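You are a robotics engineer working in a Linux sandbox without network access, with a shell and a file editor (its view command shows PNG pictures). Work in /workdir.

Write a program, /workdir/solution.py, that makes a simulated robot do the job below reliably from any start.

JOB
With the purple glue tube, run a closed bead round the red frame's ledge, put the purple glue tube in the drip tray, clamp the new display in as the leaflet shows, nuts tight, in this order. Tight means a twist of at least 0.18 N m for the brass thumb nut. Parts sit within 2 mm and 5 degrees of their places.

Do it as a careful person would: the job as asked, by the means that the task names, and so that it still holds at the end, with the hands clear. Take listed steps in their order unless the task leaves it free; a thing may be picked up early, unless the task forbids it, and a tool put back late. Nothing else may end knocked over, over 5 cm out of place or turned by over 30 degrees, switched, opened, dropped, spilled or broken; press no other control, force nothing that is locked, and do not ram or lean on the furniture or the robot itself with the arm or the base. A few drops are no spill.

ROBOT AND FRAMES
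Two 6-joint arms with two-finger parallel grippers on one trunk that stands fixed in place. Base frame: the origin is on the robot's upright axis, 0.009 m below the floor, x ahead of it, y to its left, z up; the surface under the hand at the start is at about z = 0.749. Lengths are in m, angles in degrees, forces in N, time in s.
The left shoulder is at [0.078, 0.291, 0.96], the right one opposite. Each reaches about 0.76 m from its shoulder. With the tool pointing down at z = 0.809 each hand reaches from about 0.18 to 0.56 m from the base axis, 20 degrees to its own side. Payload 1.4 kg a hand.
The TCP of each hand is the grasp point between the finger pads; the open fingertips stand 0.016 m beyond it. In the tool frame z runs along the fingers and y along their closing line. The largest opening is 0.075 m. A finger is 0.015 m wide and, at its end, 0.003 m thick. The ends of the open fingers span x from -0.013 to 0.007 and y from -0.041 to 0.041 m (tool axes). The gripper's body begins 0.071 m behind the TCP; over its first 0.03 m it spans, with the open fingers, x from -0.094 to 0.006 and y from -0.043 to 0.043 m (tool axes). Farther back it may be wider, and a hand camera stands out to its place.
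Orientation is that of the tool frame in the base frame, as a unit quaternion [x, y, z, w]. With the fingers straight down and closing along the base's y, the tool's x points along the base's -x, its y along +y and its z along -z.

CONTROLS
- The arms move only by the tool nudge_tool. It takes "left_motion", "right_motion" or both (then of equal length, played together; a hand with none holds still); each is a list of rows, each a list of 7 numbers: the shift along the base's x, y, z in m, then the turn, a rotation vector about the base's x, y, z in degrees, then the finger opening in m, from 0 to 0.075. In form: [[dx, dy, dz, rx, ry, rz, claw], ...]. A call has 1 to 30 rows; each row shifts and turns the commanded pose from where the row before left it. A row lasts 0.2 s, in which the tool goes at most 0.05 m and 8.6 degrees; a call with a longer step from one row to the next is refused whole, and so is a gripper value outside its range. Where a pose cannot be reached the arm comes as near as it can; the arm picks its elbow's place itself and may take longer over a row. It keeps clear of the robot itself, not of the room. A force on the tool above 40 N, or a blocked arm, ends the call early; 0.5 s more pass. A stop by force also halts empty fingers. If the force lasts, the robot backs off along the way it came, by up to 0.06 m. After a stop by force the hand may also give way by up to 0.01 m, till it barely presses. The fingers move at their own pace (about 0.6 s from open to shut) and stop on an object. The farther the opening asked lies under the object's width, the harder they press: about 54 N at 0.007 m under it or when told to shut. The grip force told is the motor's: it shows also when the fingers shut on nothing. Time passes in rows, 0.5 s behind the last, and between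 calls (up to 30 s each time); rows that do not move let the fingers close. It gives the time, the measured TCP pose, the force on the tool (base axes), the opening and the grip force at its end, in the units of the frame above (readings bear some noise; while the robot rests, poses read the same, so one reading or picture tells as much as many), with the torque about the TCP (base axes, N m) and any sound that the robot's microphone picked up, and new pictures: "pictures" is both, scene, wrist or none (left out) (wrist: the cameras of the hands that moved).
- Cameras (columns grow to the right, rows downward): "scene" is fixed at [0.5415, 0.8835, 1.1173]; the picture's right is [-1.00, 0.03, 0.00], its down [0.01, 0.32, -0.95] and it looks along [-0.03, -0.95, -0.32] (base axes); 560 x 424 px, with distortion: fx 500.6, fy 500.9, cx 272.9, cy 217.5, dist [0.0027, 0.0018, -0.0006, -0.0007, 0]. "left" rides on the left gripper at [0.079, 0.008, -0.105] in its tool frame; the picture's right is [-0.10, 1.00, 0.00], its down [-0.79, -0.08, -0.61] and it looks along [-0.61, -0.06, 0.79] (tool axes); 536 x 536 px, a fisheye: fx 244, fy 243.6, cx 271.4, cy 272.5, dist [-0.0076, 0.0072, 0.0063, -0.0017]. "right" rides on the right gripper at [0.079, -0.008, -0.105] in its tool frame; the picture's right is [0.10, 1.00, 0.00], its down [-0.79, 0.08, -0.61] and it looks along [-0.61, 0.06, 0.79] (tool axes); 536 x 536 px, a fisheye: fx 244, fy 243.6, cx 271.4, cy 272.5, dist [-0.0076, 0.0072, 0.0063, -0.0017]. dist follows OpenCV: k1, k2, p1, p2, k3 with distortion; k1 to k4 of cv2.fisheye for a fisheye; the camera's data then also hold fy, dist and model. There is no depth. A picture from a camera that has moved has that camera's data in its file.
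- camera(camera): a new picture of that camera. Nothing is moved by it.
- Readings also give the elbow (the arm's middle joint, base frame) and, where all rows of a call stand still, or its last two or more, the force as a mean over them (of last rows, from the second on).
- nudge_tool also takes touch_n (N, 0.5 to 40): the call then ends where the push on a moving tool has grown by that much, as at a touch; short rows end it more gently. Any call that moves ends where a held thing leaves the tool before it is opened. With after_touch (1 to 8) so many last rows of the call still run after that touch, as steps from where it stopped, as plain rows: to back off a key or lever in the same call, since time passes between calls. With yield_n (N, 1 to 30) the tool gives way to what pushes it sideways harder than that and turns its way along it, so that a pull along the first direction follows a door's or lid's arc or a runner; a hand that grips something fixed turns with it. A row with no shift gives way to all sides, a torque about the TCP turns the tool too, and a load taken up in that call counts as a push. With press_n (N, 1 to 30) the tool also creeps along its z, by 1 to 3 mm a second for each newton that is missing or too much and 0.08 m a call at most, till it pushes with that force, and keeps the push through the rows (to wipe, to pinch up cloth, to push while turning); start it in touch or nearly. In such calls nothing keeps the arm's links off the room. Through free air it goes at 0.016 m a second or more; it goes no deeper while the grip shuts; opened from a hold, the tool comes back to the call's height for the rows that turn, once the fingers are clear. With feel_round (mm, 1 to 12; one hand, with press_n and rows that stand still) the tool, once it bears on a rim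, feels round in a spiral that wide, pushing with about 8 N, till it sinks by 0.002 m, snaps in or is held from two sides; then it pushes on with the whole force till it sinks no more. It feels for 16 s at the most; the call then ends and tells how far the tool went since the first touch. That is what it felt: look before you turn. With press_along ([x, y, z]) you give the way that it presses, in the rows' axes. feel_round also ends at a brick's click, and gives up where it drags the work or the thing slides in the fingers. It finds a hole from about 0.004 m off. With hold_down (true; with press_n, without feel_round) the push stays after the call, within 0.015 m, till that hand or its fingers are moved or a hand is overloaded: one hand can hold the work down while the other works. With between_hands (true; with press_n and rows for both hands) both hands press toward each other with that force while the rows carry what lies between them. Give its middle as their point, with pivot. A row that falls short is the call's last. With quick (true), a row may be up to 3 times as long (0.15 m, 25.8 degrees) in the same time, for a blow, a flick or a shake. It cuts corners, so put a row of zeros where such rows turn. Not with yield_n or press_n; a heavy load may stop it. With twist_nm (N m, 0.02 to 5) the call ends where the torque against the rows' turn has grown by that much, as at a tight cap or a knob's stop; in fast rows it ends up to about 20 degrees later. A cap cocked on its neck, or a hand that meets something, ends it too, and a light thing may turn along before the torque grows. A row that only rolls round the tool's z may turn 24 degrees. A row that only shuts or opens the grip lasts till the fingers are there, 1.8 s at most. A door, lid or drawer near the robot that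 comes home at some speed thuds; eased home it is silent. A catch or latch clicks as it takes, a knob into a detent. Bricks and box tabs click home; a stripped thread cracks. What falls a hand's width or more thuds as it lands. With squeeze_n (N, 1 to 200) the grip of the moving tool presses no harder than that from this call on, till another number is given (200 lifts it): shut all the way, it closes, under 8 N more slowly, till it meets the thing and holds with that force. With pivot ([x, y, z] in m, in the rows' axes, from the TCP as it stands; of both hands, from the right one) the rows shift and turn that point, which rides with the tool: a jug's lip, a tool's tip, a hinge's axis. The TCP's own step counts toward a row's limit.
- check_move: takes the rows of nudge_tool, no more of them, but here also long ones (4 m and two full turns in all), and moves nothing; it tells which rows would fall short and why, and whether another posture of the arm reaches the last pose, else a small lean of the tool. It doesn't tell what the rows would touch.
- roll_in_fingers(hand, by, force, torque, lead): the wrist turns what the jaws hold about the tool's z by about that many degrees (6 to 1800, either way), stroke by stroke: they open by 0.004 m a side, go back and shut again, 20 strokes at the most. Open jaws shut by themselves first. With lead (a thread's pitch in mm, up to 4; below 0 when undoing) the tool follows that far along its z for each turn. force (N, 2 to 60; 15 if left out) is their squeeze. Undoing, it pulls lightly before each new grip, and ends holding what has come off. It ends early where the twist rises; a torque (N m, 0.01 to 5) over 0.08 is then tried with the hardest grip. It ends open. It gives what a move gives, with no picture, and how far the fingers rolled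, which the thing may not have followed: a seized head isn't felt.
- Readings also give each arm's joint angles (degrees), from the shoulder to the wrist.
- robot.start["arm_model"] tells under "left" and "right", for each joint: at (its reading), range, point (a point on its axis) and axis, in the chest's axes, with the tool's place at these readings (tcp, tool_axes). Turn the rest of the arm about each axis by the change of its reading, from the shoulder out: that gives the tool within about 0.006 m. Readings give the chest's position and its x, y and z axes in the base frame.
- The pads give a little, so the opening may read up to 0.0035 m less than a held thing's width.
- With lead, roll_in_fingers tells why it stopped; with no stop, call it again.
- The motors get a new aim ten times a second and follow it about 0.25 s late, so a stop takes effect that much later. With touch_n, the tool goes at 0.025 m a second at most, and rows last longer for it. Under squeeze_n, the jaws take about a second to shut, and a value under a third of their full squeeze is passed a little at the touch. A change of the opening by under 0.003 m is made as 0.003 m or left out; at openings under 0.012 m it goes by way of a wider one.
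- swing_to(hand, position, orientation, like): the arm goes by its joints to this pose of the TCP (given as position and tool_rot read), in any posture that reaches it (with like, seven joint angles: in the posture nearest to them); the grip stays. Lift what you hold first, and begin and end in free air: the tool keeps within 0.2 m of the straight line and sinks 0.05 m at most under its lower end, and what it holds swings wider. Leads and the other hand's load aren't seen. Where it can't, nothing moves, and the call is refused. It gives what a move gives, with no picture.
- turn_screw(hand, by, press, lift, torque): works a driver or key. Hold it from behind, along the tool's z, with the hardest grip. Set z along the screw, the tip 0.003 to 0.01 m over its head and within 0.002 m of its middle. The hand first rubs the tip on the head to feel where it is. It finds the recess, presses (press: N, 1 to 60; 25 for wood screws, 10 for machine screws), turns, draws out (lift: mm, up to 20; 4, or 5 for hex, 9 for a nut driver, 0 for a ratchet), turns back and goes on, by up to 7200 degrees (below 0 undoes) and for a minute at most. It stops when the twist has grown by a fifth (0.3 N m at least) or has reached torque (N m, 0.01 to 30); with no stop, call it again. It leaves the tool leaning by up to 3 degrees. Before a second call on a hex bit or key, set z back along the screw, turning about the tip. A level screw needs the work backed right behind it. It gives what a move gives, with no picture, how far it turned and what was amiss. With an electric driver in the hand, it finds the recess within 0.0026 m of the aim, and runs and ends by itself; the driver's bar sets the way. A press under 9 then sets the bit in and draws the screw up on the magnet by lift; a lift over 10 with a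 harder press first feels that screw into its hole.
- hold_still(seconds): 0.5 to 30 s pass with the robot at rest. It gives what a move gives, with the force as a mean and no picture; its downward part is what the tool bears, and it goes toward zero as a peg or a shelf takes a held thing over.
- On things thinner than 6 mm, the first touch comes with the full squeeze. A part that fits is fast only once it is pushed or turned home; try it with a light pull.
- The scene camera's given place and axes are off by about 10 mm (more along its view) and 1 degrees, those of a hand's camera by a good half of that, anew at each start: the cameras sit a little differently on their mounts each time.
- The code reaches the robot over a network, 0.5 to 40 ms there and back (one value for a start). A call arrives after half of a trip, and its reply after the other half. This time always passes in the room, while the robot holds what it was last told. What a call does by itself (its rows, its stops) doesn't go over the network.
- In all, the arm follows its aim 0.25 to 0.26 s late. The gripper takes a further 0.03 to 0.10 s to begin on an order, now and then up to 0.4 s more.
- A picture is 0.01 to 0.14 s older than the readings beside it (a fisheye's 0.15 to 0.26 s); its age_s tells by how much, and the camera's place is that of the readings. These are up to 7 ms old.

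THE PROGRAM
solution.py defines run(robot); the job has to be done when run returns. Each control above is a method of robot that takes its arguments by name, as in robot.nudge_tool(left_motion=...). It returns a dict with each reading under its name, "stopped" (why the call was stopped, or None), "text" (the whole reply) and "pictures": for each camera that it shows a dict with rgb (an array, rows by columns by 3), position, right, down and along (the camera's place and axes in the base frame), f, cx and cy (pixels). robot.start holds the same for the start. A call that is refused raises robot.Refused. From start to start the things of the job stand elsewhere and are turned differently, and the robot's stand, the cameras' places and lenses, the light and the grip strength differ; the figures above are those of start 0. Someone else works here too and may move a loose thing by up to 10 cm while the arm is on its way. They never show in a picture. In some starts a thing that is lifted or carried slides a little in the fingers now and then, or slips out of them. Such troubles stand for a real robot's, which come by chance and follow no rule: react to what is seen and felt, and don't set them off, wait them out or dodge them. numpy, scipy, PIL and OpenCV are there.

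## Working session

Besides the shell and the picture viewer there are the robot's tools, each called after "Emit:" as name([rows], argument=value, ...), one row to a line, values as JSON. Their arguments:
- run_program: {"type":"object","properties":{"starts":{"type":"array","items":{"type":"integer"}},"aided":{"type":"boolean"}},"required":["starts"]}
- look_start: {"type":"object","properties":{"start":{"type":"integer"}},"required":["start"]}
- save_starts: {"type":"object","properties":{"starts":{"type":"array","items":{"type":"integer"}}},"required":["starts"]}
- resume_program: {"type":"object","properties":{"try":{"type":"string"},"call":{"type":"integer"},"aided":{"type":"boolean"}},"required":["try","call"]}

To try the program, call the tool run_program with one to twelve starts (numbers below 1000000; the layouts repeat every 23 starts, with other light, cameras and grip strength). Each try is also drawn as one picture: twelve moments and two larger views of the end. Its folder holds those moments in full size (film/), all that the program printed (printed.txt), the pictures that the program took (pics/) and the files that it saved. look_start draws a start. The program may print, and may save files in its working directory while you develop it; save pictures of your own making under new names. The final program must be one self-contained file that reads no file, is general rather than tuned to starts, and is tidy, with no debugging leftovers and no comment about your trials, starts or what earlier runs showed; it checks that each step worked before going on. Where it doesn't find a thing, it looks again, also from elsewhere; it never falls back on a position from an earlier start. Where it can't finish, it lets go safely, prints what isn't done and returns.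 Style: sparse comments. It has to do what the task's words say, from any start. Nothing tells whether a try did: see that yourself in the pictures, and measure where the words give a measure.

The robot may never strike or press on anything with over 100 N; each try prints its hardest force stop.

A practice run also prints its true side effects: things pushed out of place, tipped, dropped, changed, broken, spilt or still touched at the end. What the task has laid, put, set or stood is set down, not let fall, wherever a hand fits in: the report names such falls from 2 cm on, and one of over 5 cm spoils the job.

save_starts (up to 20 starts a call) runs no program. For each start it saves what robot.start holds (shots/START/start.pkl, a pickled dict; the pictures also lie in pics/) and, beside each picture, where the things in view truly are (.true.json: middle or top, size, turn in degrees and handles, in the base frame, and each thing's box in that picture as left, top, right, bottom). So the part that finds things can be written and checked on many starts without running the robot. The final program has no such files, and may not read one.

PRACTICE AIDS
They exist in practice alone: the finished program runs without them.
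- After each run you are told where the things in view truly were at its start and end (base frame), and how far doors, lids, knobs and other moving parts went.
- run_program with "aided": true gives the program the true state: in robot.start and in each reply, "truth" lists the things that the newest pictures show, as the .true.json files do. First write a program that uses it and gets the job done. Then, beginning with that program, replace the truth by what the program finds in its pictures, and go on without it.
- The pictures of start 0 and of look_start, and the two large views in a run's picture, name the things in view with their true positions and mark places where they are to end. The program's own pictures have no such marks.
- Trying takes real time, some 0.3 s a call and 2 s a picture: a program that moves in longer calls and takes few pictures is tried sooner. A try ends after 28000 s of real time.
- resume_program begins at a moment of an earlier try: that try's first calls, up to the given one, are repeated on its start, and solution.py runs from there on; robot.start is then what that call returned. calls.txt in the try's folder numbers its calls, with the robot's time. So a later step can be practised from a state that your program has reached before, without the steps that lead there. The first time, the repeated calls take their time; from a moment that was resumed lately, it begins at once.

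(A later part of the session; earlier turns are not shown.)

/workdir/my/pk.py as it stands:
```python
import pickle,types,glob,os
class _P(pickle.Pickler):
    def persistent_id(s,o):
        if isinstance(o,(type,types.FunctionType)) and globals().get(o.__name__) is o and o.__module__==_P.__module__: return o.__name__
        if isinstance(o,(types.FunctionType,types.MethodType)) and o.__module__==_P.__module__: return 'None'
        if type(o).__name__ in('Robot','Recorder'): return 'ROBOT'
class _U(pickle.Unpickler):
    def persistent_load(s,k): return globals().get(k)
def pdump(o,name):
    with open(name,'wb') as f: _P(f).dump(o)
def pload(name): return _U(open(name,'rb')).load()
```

```bash
cd /workdir && wc -l src/*.py my/dev.py my/pk.py && cat my/mk.sh && cat src/job.py
```

```text
   345 src/arm.py
    74 src/cam.py
   147 src/fit.py
    49 src/grip.py
   173 src/hands.py
   351 src/job.py
   113 src/kin.py
   178 src/look.py
    54 src/parts.py
   191 src/plan.py
    29 src/press.py
   125 src/scan.py
   260 src/things.py
    32 src/tube.py
    59 my/dev.py
    11 my/pk.py
  2191 total
#!/bin/bash
# usage: mk.sh "FROM='031_start21/s0';SKIP=();LAST=99;VERBOSE=1"
cd /workdir; (cat src/{kin,cam,fit,grip,arm,press,tube,parts,scan,things,plan,look,hands,job}.py my/pk.py my/dev.py; echo "FROM=None;SKIP=();LAST=99;VERBOSE=0"; echo "$1") > solution.py


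# ------------------------------------------------------------------ the job

BEAD, LEDGE = (loop(rounded(0.0322, 0.0743, LEDGE_Z, 0.0055), LIGHT, spacing=spacing) for spacing in (0.0049, 0.001))


class Job(Handler):
    NOZZLE_GAP = 0.0019
    STRIDE = 7.5
    PITCH = 0.001
    # The twist beyond the wrist's own drag, for a weak and for a strong grip.
    TIGHT = 0.24, 0.28

    def __init__(self, robot):
        super().__init__(robot)
        self.pressure = 25
        self.dry = list(range(len(BEAD)))

    def over_ledge(self, station, yaw, height):
        """The tube's pose at a station of the bead, leaning away from the studs."""
        at = BEAD["at"][station]
        return self.press.pose @ self.frame @ pose(at + Z * height, rot(-Y * at[0] * 3.2) @ rot(Z * yaw))

    def gluing_yaw(self, arm, grasp):
        return min(((max(self.cost(arm, self.over_ledge(k, yaw, 0) @ grasp, 0.02, self.tube) for k in range(0, len(BEAD), 11)), yaw)
                    for yaw in rad(np.arange(0, 360, 20))), key=first)

    def take_tube(self):
        arm = self.pick(self.tube, lambda arm, grasp: self.gluing_yaw(arm, grasp)[0] + 40 * norm(self.tray.centre - arm.chain.foot))
        self.tube.sheathed = False
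        return arm

    def run_bead(self):
        tube, arm = self.tube, self.take_tube()
        yaw = self.gluing_yaw(arm, inv(tube.hold))[1]
        self.travel(arm, self.over_ledge(0, yaw, 0.055) @ inv(tube.hold))
        lap = [arm.reach(self.over_ledge(k, yaw, 0) @ inv(tube.hold)) for k in range(0, len(BEAD), 7)]
        self.watch(arm, apply(self.press.pose, Z * 0.02), 0.22, 45, lap)
        self.measure(arm)
        for height in (0.04, 0.008):
            arm.glide(self.over_ledge(0, yaw, height) @ inv(tube.hold))
        for _ in range(4):
            while self.dry:
                self.dose(arm, self.dry[0], yaw)
                self.dry.pop(0)
            self.dry = self.gaps(arm, yaw)
            if not self.dry:
                return self.rise(arm, 0.04)
            self.pressure += 3
        raise Setback("the bead of glue does not close")

    def skim(self, arm, station, yaw):
        """Carry the nozzle along above the ledge."""
        here = norm(apply(self.press.pose @ self.frame, BEAD["at"]) - self.tube.pose[:3, 3], axis=1).argmin()
        self.close_in(arm, self.over_ledge(here, yaw, 0), 0.014)
        way = np.linspace(here, here + wrap(station - here, len(BEAD)), 12).round().astype(int) % len(BEAD)
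        for stations in (way[:1], dict.fromkeys(way)):
            arm.trace([arm.reach(self.over_ledge(k, yaw, 0.01) @ inv(self.tube.hold)) for k in stations], speed=0.3)

    def dose(self, arm, station, yaw):
        goal = functools.partial(self.over_ledge, station, yaw, self.NOZZLE_GAP)
        if norm(gap(self.tube.pose, goal())[:3] * [1, 1, 3]) > 0.009:
            self.skim(arm, station, yaw)
            self.measure(arm)
        self.align(arm, goal, (*(1.8 - 0.9 * abs(self.press.pose[:2, :3] @ BEAD["out"][station])), 0.8, 2, 2, 4))
        arm.grip(0, 2, squeeze_n=self.pressure)
        DEV.say("dose", station, arm.reply[arm.side + "_finger_force"], arm.opening)  #DEV
        arm.grip(0, 1, squeeze_n=self.tube.squeeze)

    def gaps(self, arm, yaw):
        """The stations near which the pale ledge still shows instead of black glue."""
        nearness, paleness = np.zeros(len(LEDGE)), np.ones(len(LEDGE))
        for station in range(0, len(BEAD), 11):
            self.skim(arm, station, yaw)
            view = self.unloaded(self.measure(arm)[1]).without(self.press.pose, STUDS[:, None] + PIN)
            points = apply(self.press.pose @ self.frame, LEDGE["at"] - np.multiply.outer([0.5, 2.6, 3.2, 3.8], LEDGE["out"]) * MM)
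            uv = view.pixel(points)
            light = view.sample(view.rgb, uv) @ LIGHT
            floor = ndimage.median_filter(light[1:].max(0), 31, mode="wrap")
            near = ndimage.minimum_filter(view.sees(uv).all(0), 17, mode="wrap") * sharpness(view, points[0])
            paleness = np.where(near > nearness, ndimage.uniform_filter(light[0], 3, mode="wrap") / (floor + 1), paleness)
            nearness = np.maximum(near, nearness)
        print("paleness", np.percentile(paleness, [10, 50, 90, 99, 100]) * 100, paleness.argmax(), "near", np.percentile(nearness, [0, 10, 50])); np.save("pale", [paleness, nearness])  #DEV
        return np.flatnonzero((cdist(BEAD["at"], LEDGE["at"][paleness > 0.62]) < 0.003).any(1)).tolist()

    def lying_in_tray(self, arm):
        tube, options = self.tube, []
        body = np.concatenate(TUBE_SOLIDS)
        for heading, pitch, roll in itertools.product((-98, -90, -82, 82, 90, 98), (6, 14, 22), range(0, 360, 15)):
            axes = rot(Z * rad(heading)) @ rot(X * rad(90 - pitch)) @ rot(Z * rad(roll))
            points = body @ axes.T
            lying = pose(-(points.min(0) + points.max(0)) / 2 * [1, 1, 0] + Z * (0.006 - points[:, 2].min()), axes)
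            fall = apply(lying, Z * 0.076)[2] - 0.015
            edgewise = math.asin(axes[2, 0])
            for x in (-0.012, 0, 0.012):
                T = moved(lying, (x, -0.011 * edgewise * np.sign(axes[1, 0]), 0))
                tool = self.tray.pose @ T @ inv(tube.hold)
                if tool[2, 2] < 0 and arm.solve(moved(tool, Z * 0.04)) is not None:
                    cost = self.cost(arm, tool, 0.035, tube) + (fall / 0.012) ** 4 + 60 * abs(x) + (edgewise / 1.1) ** 6 + abs(abs(heading) - 90) / 10
                    options.append((cost, T))
        cost, T = min(options, key=first, default=(np.inf, None))
        if cost == np.inf:
            raise Setback("the drip tray is out of reach")
        print(f"tray cost {cost:.1f}", T[:3, 3] / MM, deg(arm.solve(self.tray.pose @ T @ inv(tube.hold))).round())  #DEV
        return T

    def tube_in_tray(self):
        tube, tray = self.tube, self.tray
        views = self.glances(tube.hand, tray.centre, 0.08, 2)
        for some in (views, views[:1], views[1:]):
            for T in purple_patches(some, around(tray.centre, 0.13) + Z * (tray.pose[2, 3] + 0.021)):
                DEV.say("patch", (inv(tray.pose) @ T)[[0, 1, 1], [3, 3, 1]] * [1000, 1000, 57])  #DEV
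                if (abs((inv(tray.pose) @ T)[[0, 1, 1], [3, 3, 1]]) < [0.038, 0.024, 0.35]).all():
                    tube.pose = T @ pose((0, 0.076, -0.006), rot(X * np.pi / 2))
                    return True
        tube.lost = True
        return False

    def lay_tube(self):
        tube, tray = self.tube, self.tray
        if tray.lost:
            self.search(tray)
        if not tube.in_hand and self.tube_in_tray():
            return
        arm = self.pick(tube, lambda arm, grasp: 40 * norm(tray.centre - arm.chain.foot))
        self.park(self.other(arm))
        lying = self.lying_in_tray(arm)
        self.travel(arm, moved(tray.pose @ lying, Z * 0.04) @ inv(tube.hold))
        self.refit(tray, [self.unloaded(self.look(arm))], (5, 5, 1.5, 0.3, 0.3, 3))
        arm.glide(moved(tray.pose @ lying, Z * 0.005) @ inv(tube.hold), 0.03)
        arm.settle(tray.pose @ lying @ inv(tube.hold), within=(3, 3, 1.5, 2, 2, 2), tries=5)
        self.release(arm, 0.04, 0.045)
        if not self.tube_in_tray():
            raise Setback("the glue tube is not lying in the drip tray")

    def in_frame(self, height):
        return self.press.pose @ self.frame @ pose(Z * height)

    def seat_display(self):
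        display = self.display
        if display.lost:
            self.search(display)
        if any(arm.load for arm in self.arms) or not display.near(self.in_frame(0.005), (5, 5, 4, 4, 6, 3)):
            self.fitted = []
            arm, _ = self.bring(display, self.in_frame(0.01))
            tips = apply(inv(display.hold), hand_points(0.07))[:, 2].min()
            self.align(arm, lambda: self.in_frame(0.009 - min(tips, 0)), (0.45, 0.5, 0.8, 0.6, 1, 0.3))
            self.release(arm)
        self.fitted, arm = [display], display.hand
        self.park(self.other(arm))
        for _ in range(4):
            hidden = self.hidden_rim(arm)
            if len(hidden) < 4:
                return
            self.rub(arm, -self.press.pose[:3, :3] @ unit(hidden["out"].mean(0)))
        raise Setback("the display does not lie flush in the frame")

    def hidden_rim(self, arm):
        """Where the display rides up on the frame, it hides the red rim from a camera across from it."""
        views, amounts, across, shown = [], [], [], apply(self.press.pose, rounded(0.045, 0.09, 0.007))
        for side in unit(np.array([[0.42, 0.15, 1], [-0.48, 0.05, 1]])) @ self.press.pose[:3, :3].T:
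            self.vantage(arm, apply(self.press.pose, Z * 0.013), shown, 0.14, lambda back: 20 * norm(back - side) ** 2)
            views.append(self.anchor(arm).without(self.press.pose, STUDS[:, None] + PIN))
        self.follow_frame(views)
        self.display.pose = self.in_frame(0.005)
        self.refit(self.display, views, (4, 4, 1, 0.3, 0.3, 2))
        points = apply(self.in_frame(0), RIM["at"] + np.multiply.outer(np.arange(-3.5, 3.6, 0.25), RIM["out"]) * MM)
        for view in views:
            colour = view.sample(view.rgb, view.pixel(points))
            amounts.append(np.maximum(colour[..., 0] - 1.25 * colour[..., 1:].max(2), 0).sum(0))
            sight = RIM["at"] - apply(inv(self.press.pose), view.pose[:3, 3])
            slope = (sight * RIM["out"]).sum(1) / -sight[:, 2]
            across.append(view.sees(view.pixel(points)).all(0) & (slope > 0.2) & (slope < 0.9))
        amounts, across = np.array(amounts), np.array(across)
        hidden = across & (amounts < 0.12 * np.percentile(amounts[across], 80))
        print("rim", across.any(0).sum(), np.percentile(amounts[across], [0, 3, 10, 50, 80]), np.flatnonzero(hidden.any(0)), apply(inv(self.press.pose), [v.pose[:3, 3] for v in views]).ravel() / MM)  #DEV
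        return RIM[hidden.any(0)]

    def rub(self, arm, way):
        """Slide the display a little with the fingertips."""
        touch = self.in_frame(0.01) @ inv(self.display.hold)
        arm.claw = 0
        self.travel(arm, moved(touch, Z * 0.012))
        self.anchor(arm)
        arm.glide(moved(touch, -Z * 0.006), 0.02, free=False)
        arm.trace([arm.reach(moved(touch, 0.005 * way - Z * 0.006))], free=False, rest=3)
        self.rise(arm, 0.03)
        arm.claw = OPEN

    def lay_pad(self):
        place = between(self.press.pose, self.press.pose @ self.frame, 0.5)
        arm, goal = self.bring(self.pad, moved(place, Z * 0.0095))
        self.align(arm, lambda: goal, (0.5, 0.5, 0.8, 0.8, 1.2, 0.7))
        self.release(arm)
        self.check(self.pad, moved(goal, -Z * 0.002), (1.1, 1.1, 2, 3, 4, 2))
        self.fitted.append(self.pad)

    def thread(self, arm, over, stride, within):
        """Lower a held thing past where it can catch on the studs, trying a little aside where it does."""
        thing = arm.load
        near = unit((apply(arm.tool, arm.mount[:3, 3]) - over[:3, 3]) * [1, 1, 0])
        side = np.cross(Z, near)
        for offset in (0, near, 0, 2 * near, side, -side, -near):
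            goal = moved(over, stride * offset)
            self.align(arm, lambda: goal, within)
            arm.ease(moved(goal, -Z * 0.0075) @ inv(thing.hold), thing.hold[:3, 3], within, 0.0026, False)
            self.measure(arm)
            print("thread", gap(over, thing.pose)[:3] / MM)  #DEV
            if apply(inv(over) @ thing.pose, thing.holes)[:, 2].max() < -0.0045 and norm(gap(over, thing.pose)[:2]) < 0.005:
                return
            arm.settle(moved(arm.tool, Z * gap(thing.pose, over)[2]), tries=3, free=False)
        raise Setback(f"the {thing.name} catches on a stud")

    def fit_plate(self):
        arm, over = self.bring(self.plate, moved(self.press.pose, Z * 0.038))
        for depth in (0, 0.016):
            self.thread(arm, moved(over, -Z * depth), 0.0005, (0.45, 0.45, 1, 0.7, 0.7, 0.3))
        self.release(arm)
        self.check(self.plate, moved(over, -Z * 0.0225), (2.2, 2.2, 1.6, 1.2, 1.5, 2))
        self.fitted.append(self.plate)

    def start_nut(self, k):
        top = self.press.pose @ pose(STUDS[k])
        nut = min((nut for nut in self.nuts if nut.stud is None),
                  key=lambda nut: (nut.home is None, nut.lost or norm(nut.centre - top[:3, 3])))
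        arm, over = self.bring(nut, moved(top, Z * 0.0025))
        self.thread(arm, over, 0.0013, (0.5, 0.5, 0.8, 1.5, 1.5, 5))
        self.release(arm, 0.025)
        self.check(nut, moved(over, -Z * 0.0085), (3, 3, 4, 15, 15, 360))
        nut.stud = k

    def stroke_poses(self, nut):
        """The arm and the longest clockwise sweep of tool poses round a nut."""
        options = []
        for arm, tilt in itertools.product(self.arms, (0, 10, 20, 30, 40)):
            sweep = [pinch(arm.bearing(nut.centre) + turn, rad(tilt), 0.005) for turn in rad(np.arange(112, -113, -self.STRIDE))]
            costs = np.array([self.cost(arm, moved(T, nut.pose[:3, 3]), nut.gape, nut) for T in sweep])
            costs[[arm.solve(moved(T, nut.pose[:3, 3] + Z * 0.02)) is None for T in sweep]] = np.inf
            options += [(run.start - run.stop + tilt / 5 + 5 * costs[run].max(), arm, sweep[run]) for limit in (1.2, 4)
                        for run, in ndimage.find_objects(ndimage.label(costs < limit)[0]) if run.stop - run.start > 6]
        if not options:
            raise Setback("no hand can turn the thumb nut")
        _, arm, sweep = min(options, key=first)
        hasattr(nut, "said") or print("strokes", arm.side, len(sweep), deg(math.acos(-sweep[0][2, 2])).round()); nut.said = 1  #DEV
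        return arm, sweep

    def gauge(self, arm, nut):
        """How far a nut has gone down its stud."""
        view, stud = self.anchor(arm), apply(self.press.pose, STUDS[nut.stud])
        fit = max((nut.match([view], pose(stud - Z * depth), (0.4, 0.4, 3, 0.1, 0.1, 0.01)) for depth in (0.006, 0.009, 0.012)),
                  key=counted)
        DEV.tell(self, "gauge", nut, fit)  #DEV
        if not fit.good:
            raise Setback("the thumb nut does not show on its stud")
        nut.pose = pose([*stud[:2], fit.pose[2, 3]])
        return stud[2] - nut.pose[2, 3]

    def straddle(self, nut):
        arm, sweep = self.stroke_poses(nut)
        self.park(self.other(arm))
        arm.claw = nut.gape
        self.travel(arm, moved(sweep[0], nut.pose[:3, 3] + Z * 0.02))
        self.gauge(arm, nut)
        arm.glide(moved(sweep[0], nut.pose[:3, 3]), 0.03)
        return arm, sweep

    def seize(self, arm, nut, sweep, squeeze):
        """Grip a nut at the start of a sweep; gives the postures that turn it."""
        path = [arm.reach(moved(T, nut.pose[:3, 3])) for T in sweep]
        arm.settle(arm.place(path[0]), within=(2, 2, 1.5, 3, 3, 5), tries=4)
        arm.clasp(squeeze, nut.width + 0.001)
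        if not nut.fills(arm.opening):
            raise Setback("the fingers missed the thumb nut")
        return path[1:]

    def run_down(self, k):
        """Turn a nut down till it is just clear of the plate, which one nut alone would lever up."""
        nut = next(nut for nut in self.nuts if nut.stud == k)
        arm, sweep = self.straddle(nut)
        lead = (len(sweep) - 1) * self.STRIDE / 360 * self.PITCH
        least = min(self.gauge(arm, nut) + nut.thread / 2, 0.008)
        while nut.thread > lead / 2:
            path = self.seize(arm, nut, sweep, 15)
            arm.trace(path[:3], free=False, rest=2)
            nut.drags += (arm.twist(nut.centre),)
            arm.trace(path[3:], free=False, rest=2)
            print(f"  stroke {nut.stud} {nut.drags[-1] * 100:.0f} {arm.twist(nut.centre) * 100:.0f}")  #DEV
            arm.grip(nut.gape, 2)
            nut.pose, nut.thread = moved(nut.pose, -Z * lead), nut.thread - lead
            arm.trace([arm.reach(moved(T, nut.pose[:3, 3])) for T in sweep[-2::-1]], rest=1)
        if self.gauge(arm, nut) < least:
            nut.thread = 2 * self.PITCH
            raise Setback("the thumb nut does not run down its stud")
        self.rise(arm, 0.03)
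        self.fitted.append(nut)

    def wrench(self, nut):
        """Turn a nut till it is tight, for one sweep at most; tells whether it hardly gave."""
        arm, sweep = self.straddle(nut)
        twists = [0]
        for q in self.seize(arm, nut, sweep, 50):
            arm.trace([q], free=False, rest=2)
            twists.append(arm.twist(nut.centre) - np.clip(np.median(nut.drags), 0.04, 0.15))
            if twists[-1] > np.clip(0.006 * arm.reply[arm.side + "_finger_force"], *self.TIGHT):
                break
        print(f"  stroke {nut.stud}", " ".join(f"{t * 100:.0f}" for t in twists[1:]), "F%.0f" % arm.reply[arm.side + "_finger_force"])  #DEV
        arm.grip(nut.gape, 2)
        self.rise(arm, 0.03)
        return len(twists) <= min(5, len(sweep) - 1)

    def tighten(self):
        """Go round the nuts crosswise till none of them gives any more."""
        firm = 0
        for nut in sorted(self.nuts, key=lambda nut: nut.stud) * 12:
            try:
                firm = firm + 1 if self.wrench(nut) else 0
            except Setback as why:
                self.recover(why)
                firm = min(firm, 1)
            if firm > len(self.nuts):
                return
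        raise Setback("the thumb nuts do not come tight")

    def steps(self):
        yield "finding the things", self.take_stock
        yield "the bead of glue", self.run_bead
        yield "the glue tube into the drip tray", self.lay_tube
        yield "the display into the frame", self.seat_display
        yield "the rubber pad onto the display", self.lay_pad
        yield "the press plate over the studs", self.fit_plate
        for k in range(len(STUDS)):
            yield f"thumb nut {k + 1} onto its stud", functools.partial(self.start_nut, k)
            yield f"thumb nut {k + 1} down to the plate", functools.partial(self.run_down, k)
        yield "the thumb nuts tight", self.tighten

    def recover(self, why):
        print(f"Setback: {why}.")
        for arm in self.arms:
            with contextlib.suppress(Setback):
                if not arm.load and arm.tool[2, 3] < self.table + 0.12:
                    self.release(arm, 0.04)

    def attempt(self, step):
        for _ in range(DEV.tries):
            try:
                step()
                return True
            except Setback as why:
                self.recover(why)
        return False
```

```bash
cd /workdir && cat src/hands.py src/look.py
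```

```text
# ------------------------------------------------------- picking and placing

class Handler(Lookout):
    """Takes things up and sets them down."""

    AWKWARD = 15

    def holds(self, thing, now=True):
        """The ways in which a thing is or can be held, cheapest first."""
        if now and thing.in_hand:
            return [(0, thing.hand, inv(thing.hold))]
        options = [(effort + 0.6 * self.cost(arm, thing.pose @ grasp, thing.gape), arm, grasp)
                   for arm, (effort, grasp) in itertools.product(self.arms, thing.grasps())]
        return [(cost, arm, grasp) for cost, arm, grasp in sorted(options, key=first)
                if cost < np.inf and arm.solve(thing.approach(grasp, 0.035)) is not None]

    def choose(self, holds, use):
        """The best of the holds with its whole cost, given the cost of using the thing so."""
        best = np.inf, None, None
        for cost, arm, grasp in holds:
            if cost < best[0]:
                best = min(best, (cost + use(arm, grasp), arm, grasp), key=first)
        return best

    def pick(self, thing, use):
        """Get a thing in hand in a way that serves its use, setting it down in between where it takes that."""
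        if thing.lost:
            self.search(thing)
        cost, arm, grasp = self.choose(self.holds(thing), use)
        if cost > self.AWKWARD and thing.rigid:
            self.shunt(thing, use, cost)
            cost, arm, grasp = self.choose(self.holds(thing), use)
        if not arm:
            raise Setback(f"no hand can get at the {thing.name}")
        print(f"choose {thing.name} {arm.side} cost {cost:.1f} q", arm.load is None and deg(arm.solve(thing.pose @ grasp)).round())  #DEV
        self.take(thing, arm, grasp)
        return arm

    def take(self, thing, arm, grasp):
        if arm.load is thing:
            return
        arm.claw = OPEN
        self.park(self.other(arm))
        views = self.glances(arm, thing.centre, max(0.04, thing.size), 1, [apply(thing.approach(grasp, 0.035), arm.mount[:3, 3])])
        self.refit(thing, views, (4, 4, 1, 1, 1, thing.spread[5]))
        self.travel(arm, thing.approach(grasp, 0.035))
        self.refit(thing, [view := self.look(arm)], thing.nearby * np.array([3, 3, 1, 1, 1, 3]))
        if thing.size < 0.03:
            self.refit(thing, [*views, view], thing.nearby * np.array(thing.spread))
        arm.claw = thing.gape
        arm.glide(thing.approach(grasp, 0.014))
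        arm.settle(thing.approach(grasp, 0.012), within=(1.5, 1.5, 2, 2, 2, 2))
        self.refit(thing, [self.look(arm)], thing.nearby * np.array([2, 2, 0.3, 0.5, 0.5, 1]))
        arm.ease(thing.pose @ grasp, within=(1.2, 1.2, 0.8, 1.2, 1.2, 1.5))
        hold = thing.held(arm.tool)
        arm.clasp(8)
        arm.grip(0, 2, squeeze_n=thing.squeeze)
        print(f"gripped {thing.name} {arm.opening:.4f}", arm.reply[arm.side + "_finger_force"])  #DEV
        if not thing.fills(arm.opening):
            raise Setback(f"the fingers missed the {thing.name}")
        if thing.home is None:
            thing.home = thing.pose
        thing.hold, thing.hand, thing.seen, arm.load = hold, arm, [], thing
        arm.friction.forget(0.5)
        self.rise(arm, thing.lift, 0.025)

    def resting_places(self, thing):
        """Poses on free ground where a thing may be put for a while, the handiest first."""
        free = self.ground.free((thing.pose if thing.home is None else thing.home)[:3, 3] if thing is self.plate else None)
        spots = Ground.GRID[::4, ::4][free[::4, ::4] > 0.03] + Z * (self.table + 0.002)
        rim = studded(thing.solids, 0.012)
        for spot in sorted(spots, key=lambda spot: norm(spot - self.press.centre + X * 0.12)):
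            for place in (moved(way, spot) for way in thing.stances()):
                points = apply(place, rim)
                if free[self.ground.cells(points)].min() > 0.01 and self.room(points, thing) > 0.015:
                    yield place

    def shunt(self, thing, use, dearest):
        """Set a thing down where it can be taken up in a better way."""
        was, holds, plans, known = thing.pose, self.holds(thing)[:40], [], {}
        for place in itertools.islice(self.resting_places(thing), 60):
            cost, arm, grasp = self.choose(holds, lambda arm, grasp: self.turned(arm, thing, place, grasp, known)[0])
            if arm and len(plans) < 6:
                thing.pose = place
                cost += self.choose(self.holds(thing, False), use)[0]
                thing.pose = was
                if cost < dearest:
                    plans.append((cost, arm, grasp, place))
        if plans:
            _, arm, grasp, place = min(plans, key=first)
            print("shunt", len(plans), arm.side, place[:3, 2:].T.ravel() * 100)  #DEV
            self.take(thing, arm, grasp)
            self.set_down(arm, self.turned(arm, thing, place, inv(thing.hold), {})[1])

    def turned(self, arm, thing, goal, grasp, known):
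        """The cheapest of the ways round that a thing can go into its place, with its cost."""
        options = []
        for turn in rad(thing.turns):
            T = goal @ pose(axes=rot(Z * turn))
            key = arm, *np.round(T @ grasp, 3).ravel()
            if key not in known:
                known[key] = self.cost(arm, T @ grasp, min(thing.width + 0.012, OPEN), thing)
                if arm.solve(moved(T @ grasp, Z * 0.02)) is None:
                    known[key] = np.inf
            options.append((known[key], T))
        return min(options, key=first)

    def bring(self, thing, goal):
        """Carry a thing to just above goal, watched by the other hand."""
        def use(arm, grasp):
            edge_on = thing in self.nuts and apply(grasp, arm.mount[:3, 3])[2] < 0.06
            return self.turned(arm, thing, goal, grasp, known)[0] + self.AWKWARD * edge_on

        known = {}
        arm = self.pick(thing, use)
        cost, goal = self.turned(arm, thing, goal, inv(thing.hold), {})
        print(f"bring cost {cost:.1f}", cost < np.inf and deg(arm.solve(goal @ inv(thing.hold))).round())  #DEV
        if cost == np.inf:
            raise Setback(f"the {thing.name} cannot reach its place as it is held")
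        self.travel(arm, moved(goal, Z * 0.016) @ inv(thing.hold))
        self.watch(arm, goal[:3, 3], 0.2, 35)
        self.measure(arm)
        self.close_in(arm, goal, 0.016)
        arm.glide(moved(goal, Z * 0.005) @ inv(thing.hold), 0.02)
        self.measure(arm)
        return arm, goal

    def close_in(self, arm, goal, height):
        """Lift a held thing that has strayed back to above its goal."""
        for _ in range(3):
            if norm(gap(arm.load.pose, goal)[:2]) > 0.009:
                self.rise(arm, 0.015)
                self.travel(arm, moved(goal, Z * height) @ inv(arm.load.hold))
                self.measure(arm)

    def align(self, arm, goal, within):
        """Steer the held thing to goal(), till the cameras agree that it is there."""
        thing = arm.load
        for slack in (1.2, 1.2, 1.3, 1.5, 1.8, 2.2):
            self.close_in(arm, goal(), 0.012)
            arm.settle(goal() @ inv(thing.hold), thing.hold[:3, 3], within, 16)
            self.measure(arm)
            miss = arm.miss(goal() @ inv(thing.hold), thing.hold[:3, 3], within)
            DEV.say("align", miss)  #DEV
            if norm(miss.reshape(2, 3), axis=1).max() < slack:
                return
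        raise Setback(f"the {thing.name} does not come to rest over its place")

    def release(self, arm, height=0.035, back=0.0):
        arm.load = None
        arm.grip(min(OPEN, arm.opening + 0.014), 3)
        arm.friction.forget(0.5)
        if back:
            arm.glide(arm.tool @ pose(-Z * back), 0.03, free=False)
        self.rise(arm, height)

    def check(self, thing, goal, within):
        """See that a thing that was let go lies in its place."""
        thing.pose = goal
        views = [self.anchor(arm) for arm in self.arms]
        self.refit(thing, views, (3, 3, 3, 2, 2, thing.spread[5]))
        print(f"check {thing.name}", gap(np.eye(4), inv(goal) @ thing.pose) / metric(np.ones(6)))  #DEV
        if not thing.near(goal, within):
            raise Setback(f"the {thing.name} does not sit right")

    def set_down(self, arm, place):
        thing = arm.load
        self.travel(arm, moved(place, Z * 0.02) @ inv(thing.hold))
        arm.glide(moved(place, Z * 0.004) @ inv(thing.hold), 0.02)
        arm.settle(place @ inv(thing.hold), within=(3, 3, 1.2, 3, 3, 3), tries=4, free=False)
        self.release(arm)


# ------------------------------------------------------------ finding things

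class Lookout(Bench):
    """Finds the things and keeps both arms calibrated on the press."""

    SURVEY = [(20, 0.25, 10), (15, 0.47, 25), (-12, 0.5, 30), (-40, 0.48, 25), (-55, 0.3, 5), (-15, 0.25, 5)]

    def __init__(self, robot):
        super().__init__(robot)
        self.frame = np.eye(4)
        self.fitted = []

    def look(self, arm):
        other = self.other(arm)
        joints = balls(other, other.q)[[4, 7, 8, 10], :3]
        cube = box(*[(-0.035, 0.035)] * 3)
        view = arm.look().without(other.tool, gripper_solids(other.opening))
        return view.without(np.eye(4), [np.r_[a + cube, b + cube] for a, b in zip(joints, joints[1:])])

    def unloaded(self, view):
        for thing in filter(None, (arm.load for arm in self.arms)):
            view = view.without(thing.pose, thing.solids)
        return view

    def survey(self, arm):
        views = []
        for place in self.SURVEY:
            if arm.solve(self.berth(arm, *place)) is not None:
                self.travel(arm, self.berth(arm, *place))
                views.append(self.unloaded(self.look(arm)))
        return views

    def glances(self, arm, target, radius, count, eyes=()):
        views, shown = [], target + circle(radius, count=8)
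        for _ in range(count):
            self.vantage(arm, target, shown, 0.15 + radius, afresh(target, [*eyes, *(view.pose[:3, 3] for view in views)], 50))
            views.append(self.unloaded(self.look(arm)))
        return views

    def watch(self, arm, target, distance, steep, coming=()):
        """Have the other hand's camera look on."""
        eye, shown = apply(arm.tool, arm.mount[:3, 3]), apply(self.press.pose, BASE_EDGES["at"][::15])
        fresh = afresh(target, eye, steep)

        def past_fingers(back):
            return 2 * fresh(back) + 8 * (unit(back * [1, 1, 0.2]) @ arm.tool[:3, 1]) ** 12

        self.vantage(self.other(arm), target, shown, distance, past_fingers if arm.load in self.nuts else fresh, coming)

    def take_stock(self):
        for arm in self.arms:
            self.park(arm)
        everything = []
        for arm in self.arms:
            views = self.survey(arm)
            self.calibrate(arm, views)
            views += self.glances(arm, self.press.centre, 0.1, 3)
            self.calibrate(arm, views[-3:])
            self.park(arm)
            for view in views:
                view.pose = arm.place(view.q) @ arm.mount
            everything += views
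        for thing in self.things[1:]:
            self.spot(thing, everything, BENCH, [thing.rest])
        self.ground = Ground(everything, self.table)
        self.posts = self.ground.posts
        for thing in (self.display, self.pad, self.tray, self.stand):
            if not thing.lost:
                self.posts = self.posts[norm(self.posts - thing.centre, axis=1) > 0.15]
        if self.tube.lost:
            self.search(self.tube)
        self.floor = self.table + 0.006

    def calibrate(self, arm, views):
        seen = [(view, fits[0]) for view in views if (fits := self.press.candidates([view], BENCH + Z * (self.table - TABLE_Z), 2))]
        seen = [(view, fit) for view, fit in seen if fit.count > 150]
        if self.press.lost and seen:
            T = max((fit for _, fit in seen), key=counted).pose
            self.press.pose, self.press.lost = level(T), False
            self.table = T[2, 3] + TABLE_Z
        arm.sightings += [sighting(view, fit, 0.0005, rad(0.08)) for view, fit in seen]
        if not arm.sightings:
            raise Setback("the press with the red frame is not in sight")
        arm.calibrate(self.press.pose)

    def spot(self, thing, views, region, heights):
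        rivals = [other for other in self.things if type(other) is type(thing) and other is not thing and not other.lost]
        fits = [fit for height in heights for fit in thing.candidates(views, region + Z * (self.table + height))
                if all(norm(gap(fit.pose, other.pose, Z * 0.007)[:3]) > 0.014 for other in rivals)]
        if fits:
            thing.pose, thing.lost = thing.upright(max(fits, key=merit).pose), False
            DEV.tell(self, "spot", thing, max(fits, key=merit))  #DEV
        return bool(fits)

    def search(self, thing):
        """Look for a thing round its last place, then all over the bench."""
        heights = (0, 0.012, 0.024, 0.036) if thing.hand else (0, 0.012)
        free = [arm for arm in self.arms if not arm.load]
        if thing.pose is not None:
            target = np.r_[thing.centre[:2], self.table + 0.03]
            arm = min(self.arms, key=lambda arm: norm(target - arm.chain.foot) + 0.2 * (arm not in free))
            with contextlib.suppress(Setback):
                if self.spot(thing, self.glances(arm, target, 0.12, 4), around(target, 0.18), heights):
                    return
        if not self.spot(thing, [view for arm in free for view in self.survey(arm)], BENCH, heights):
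            raise Setback(f"the {thing.name} is not in sight")

    def refit(self, thing, views, spread=None):
        fits = [thing.match(views, moved(thing.pose, shift), spread, prior=thing.pose) for shift in NEARBY]
        fit = max(fits, key=counted)
        DEV.tell(self, "refit", thing, fit)  #DEV
        if not fit.good:
            thing.lost = True
            raise Setback(f"the {thing.name} is not where it was")
        thing.pose = thing.upright(fit.pose)

    def marks(self, eye):
        """The edges of the press as it now looks."""
        parts = [BASE_EDGES]
        if self.plate not in self.fitted:
            parts.append(shifted(RIM if self.fitted else FRAME_EDGES, self.frame))
        for thing in self.fitted[1:]:
            T = inv(self.press.pose) @ thing.pose
            parts.append(shifted(thing.edges(apply(inv(T), eye)), T))
        parts += [stud_edges(eye, stud) for k, stud in enumerate(STUDS) if all(nut.stud != k for nut in self.nuts)]
        return np.concatenate(parts)

    def find_marks(self, view):
        fits = []
        for thing in self.things:
            if thing.hand and not thing.lost and thing not in self.fitted:
                view = view.without(thing.pose, thing.solids)
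        for shifts, spread, reaches, enough in (([0], 1, (6, 3, 2), 0.75), (NEARBY, 1, (10, 6, 3, 2), 0.5), (3 * NEARBY, 2.5, (16, 10, 6, 3, 2), 0)):
            fits += [Fit([view], self.marks, moved(self.press.pose, shift), np.repeat([5, 1], 3) * spread, reaches, self.press.pose)
                     for shift in shifts]
            if max(fits, key=counted).support > enough:
                break
        return max(fits, key=counted)

    def anchor(self, arm):
        """A picture whose camera pose, and with it the hand's, is set right by the press."""
        view = self.look(arm)
        fit = self.find_marks(view)
        before = arm.tool  #DEV
        view.anchored = fit.support > 0.45 and fit.count * fit.support > 28
        if view.anchored:
            if fit.support > 0.65 and fit.count > 150 and all(abs(q - arm.q).max() > rad(15) for q, _, _ in arm.sightings):
                arm.sightings.append(sighting(view, fit, 0.0005, rad(0.08)))
                arm.calibrate(self.press.pose)
            arm.pin(sighting(view, fit), self.press.pose)
            view.pose = arm.tool @ arm.mount
        DEV.say(f"{'anchor' if fit.support > 0.55 else 'WEAK'} {arm.side} {fit.count} {fit.support:.2f}", gap(before, arm.tool)[:3] / MM); arm.log[-1] += (view.pose,)  #DEV
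        return view

    def follow_frame(self, views):
        """The frame lies loose between its guides."""
        views = [self.unloaded(view) for view in views]
        fit = Fit(views, RIM if self.fitted else FRAME_EDGES, self.press.pose @ self.frame, (0.7, 0.7, 0.01, 0.01, 0.01, 0.4), (4, 2))
        if fit.support > 0.6 and fit.count > 30:
            self.frame = inv(self.press.pose) @ fit.pose
        DEV.say(f"frame {fit.count} {fit.support:.2f}", gap(np.eye(4), self.frame)[[0, 1, 5]] * [1000, 1000, 57.3])  #DEV

    def measure(self, arm):
        """See with both cameras how the held thing sits in the hand."""
        thing = arm.load
        views = [self.anchor(self.other(arm)), self.anchor(arm)]
        if not any(view.anchored for view in views):
            raise Setback("the press cannot be made out")
        fit = thing.track([view.within(arm.tool) for view in views])
        told = copy.copy(fit); told.pose = arm.tool @ fit.pose; DEV.tell(self, f"measure{len(thing.seen)}", thing, told, arm.tool @ thing.hold)  #DEV
        if fit.support < 0.65 * thing.sure or fit.count < 15:
            raise Setback(f"the {thing.name} cannot be made out in the hand")
        thing.pose, thing.hold = arm.tool @ fit.pose, fit.pose
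        if not self.fitted:
            self.follow_frame(views)
        return views
```

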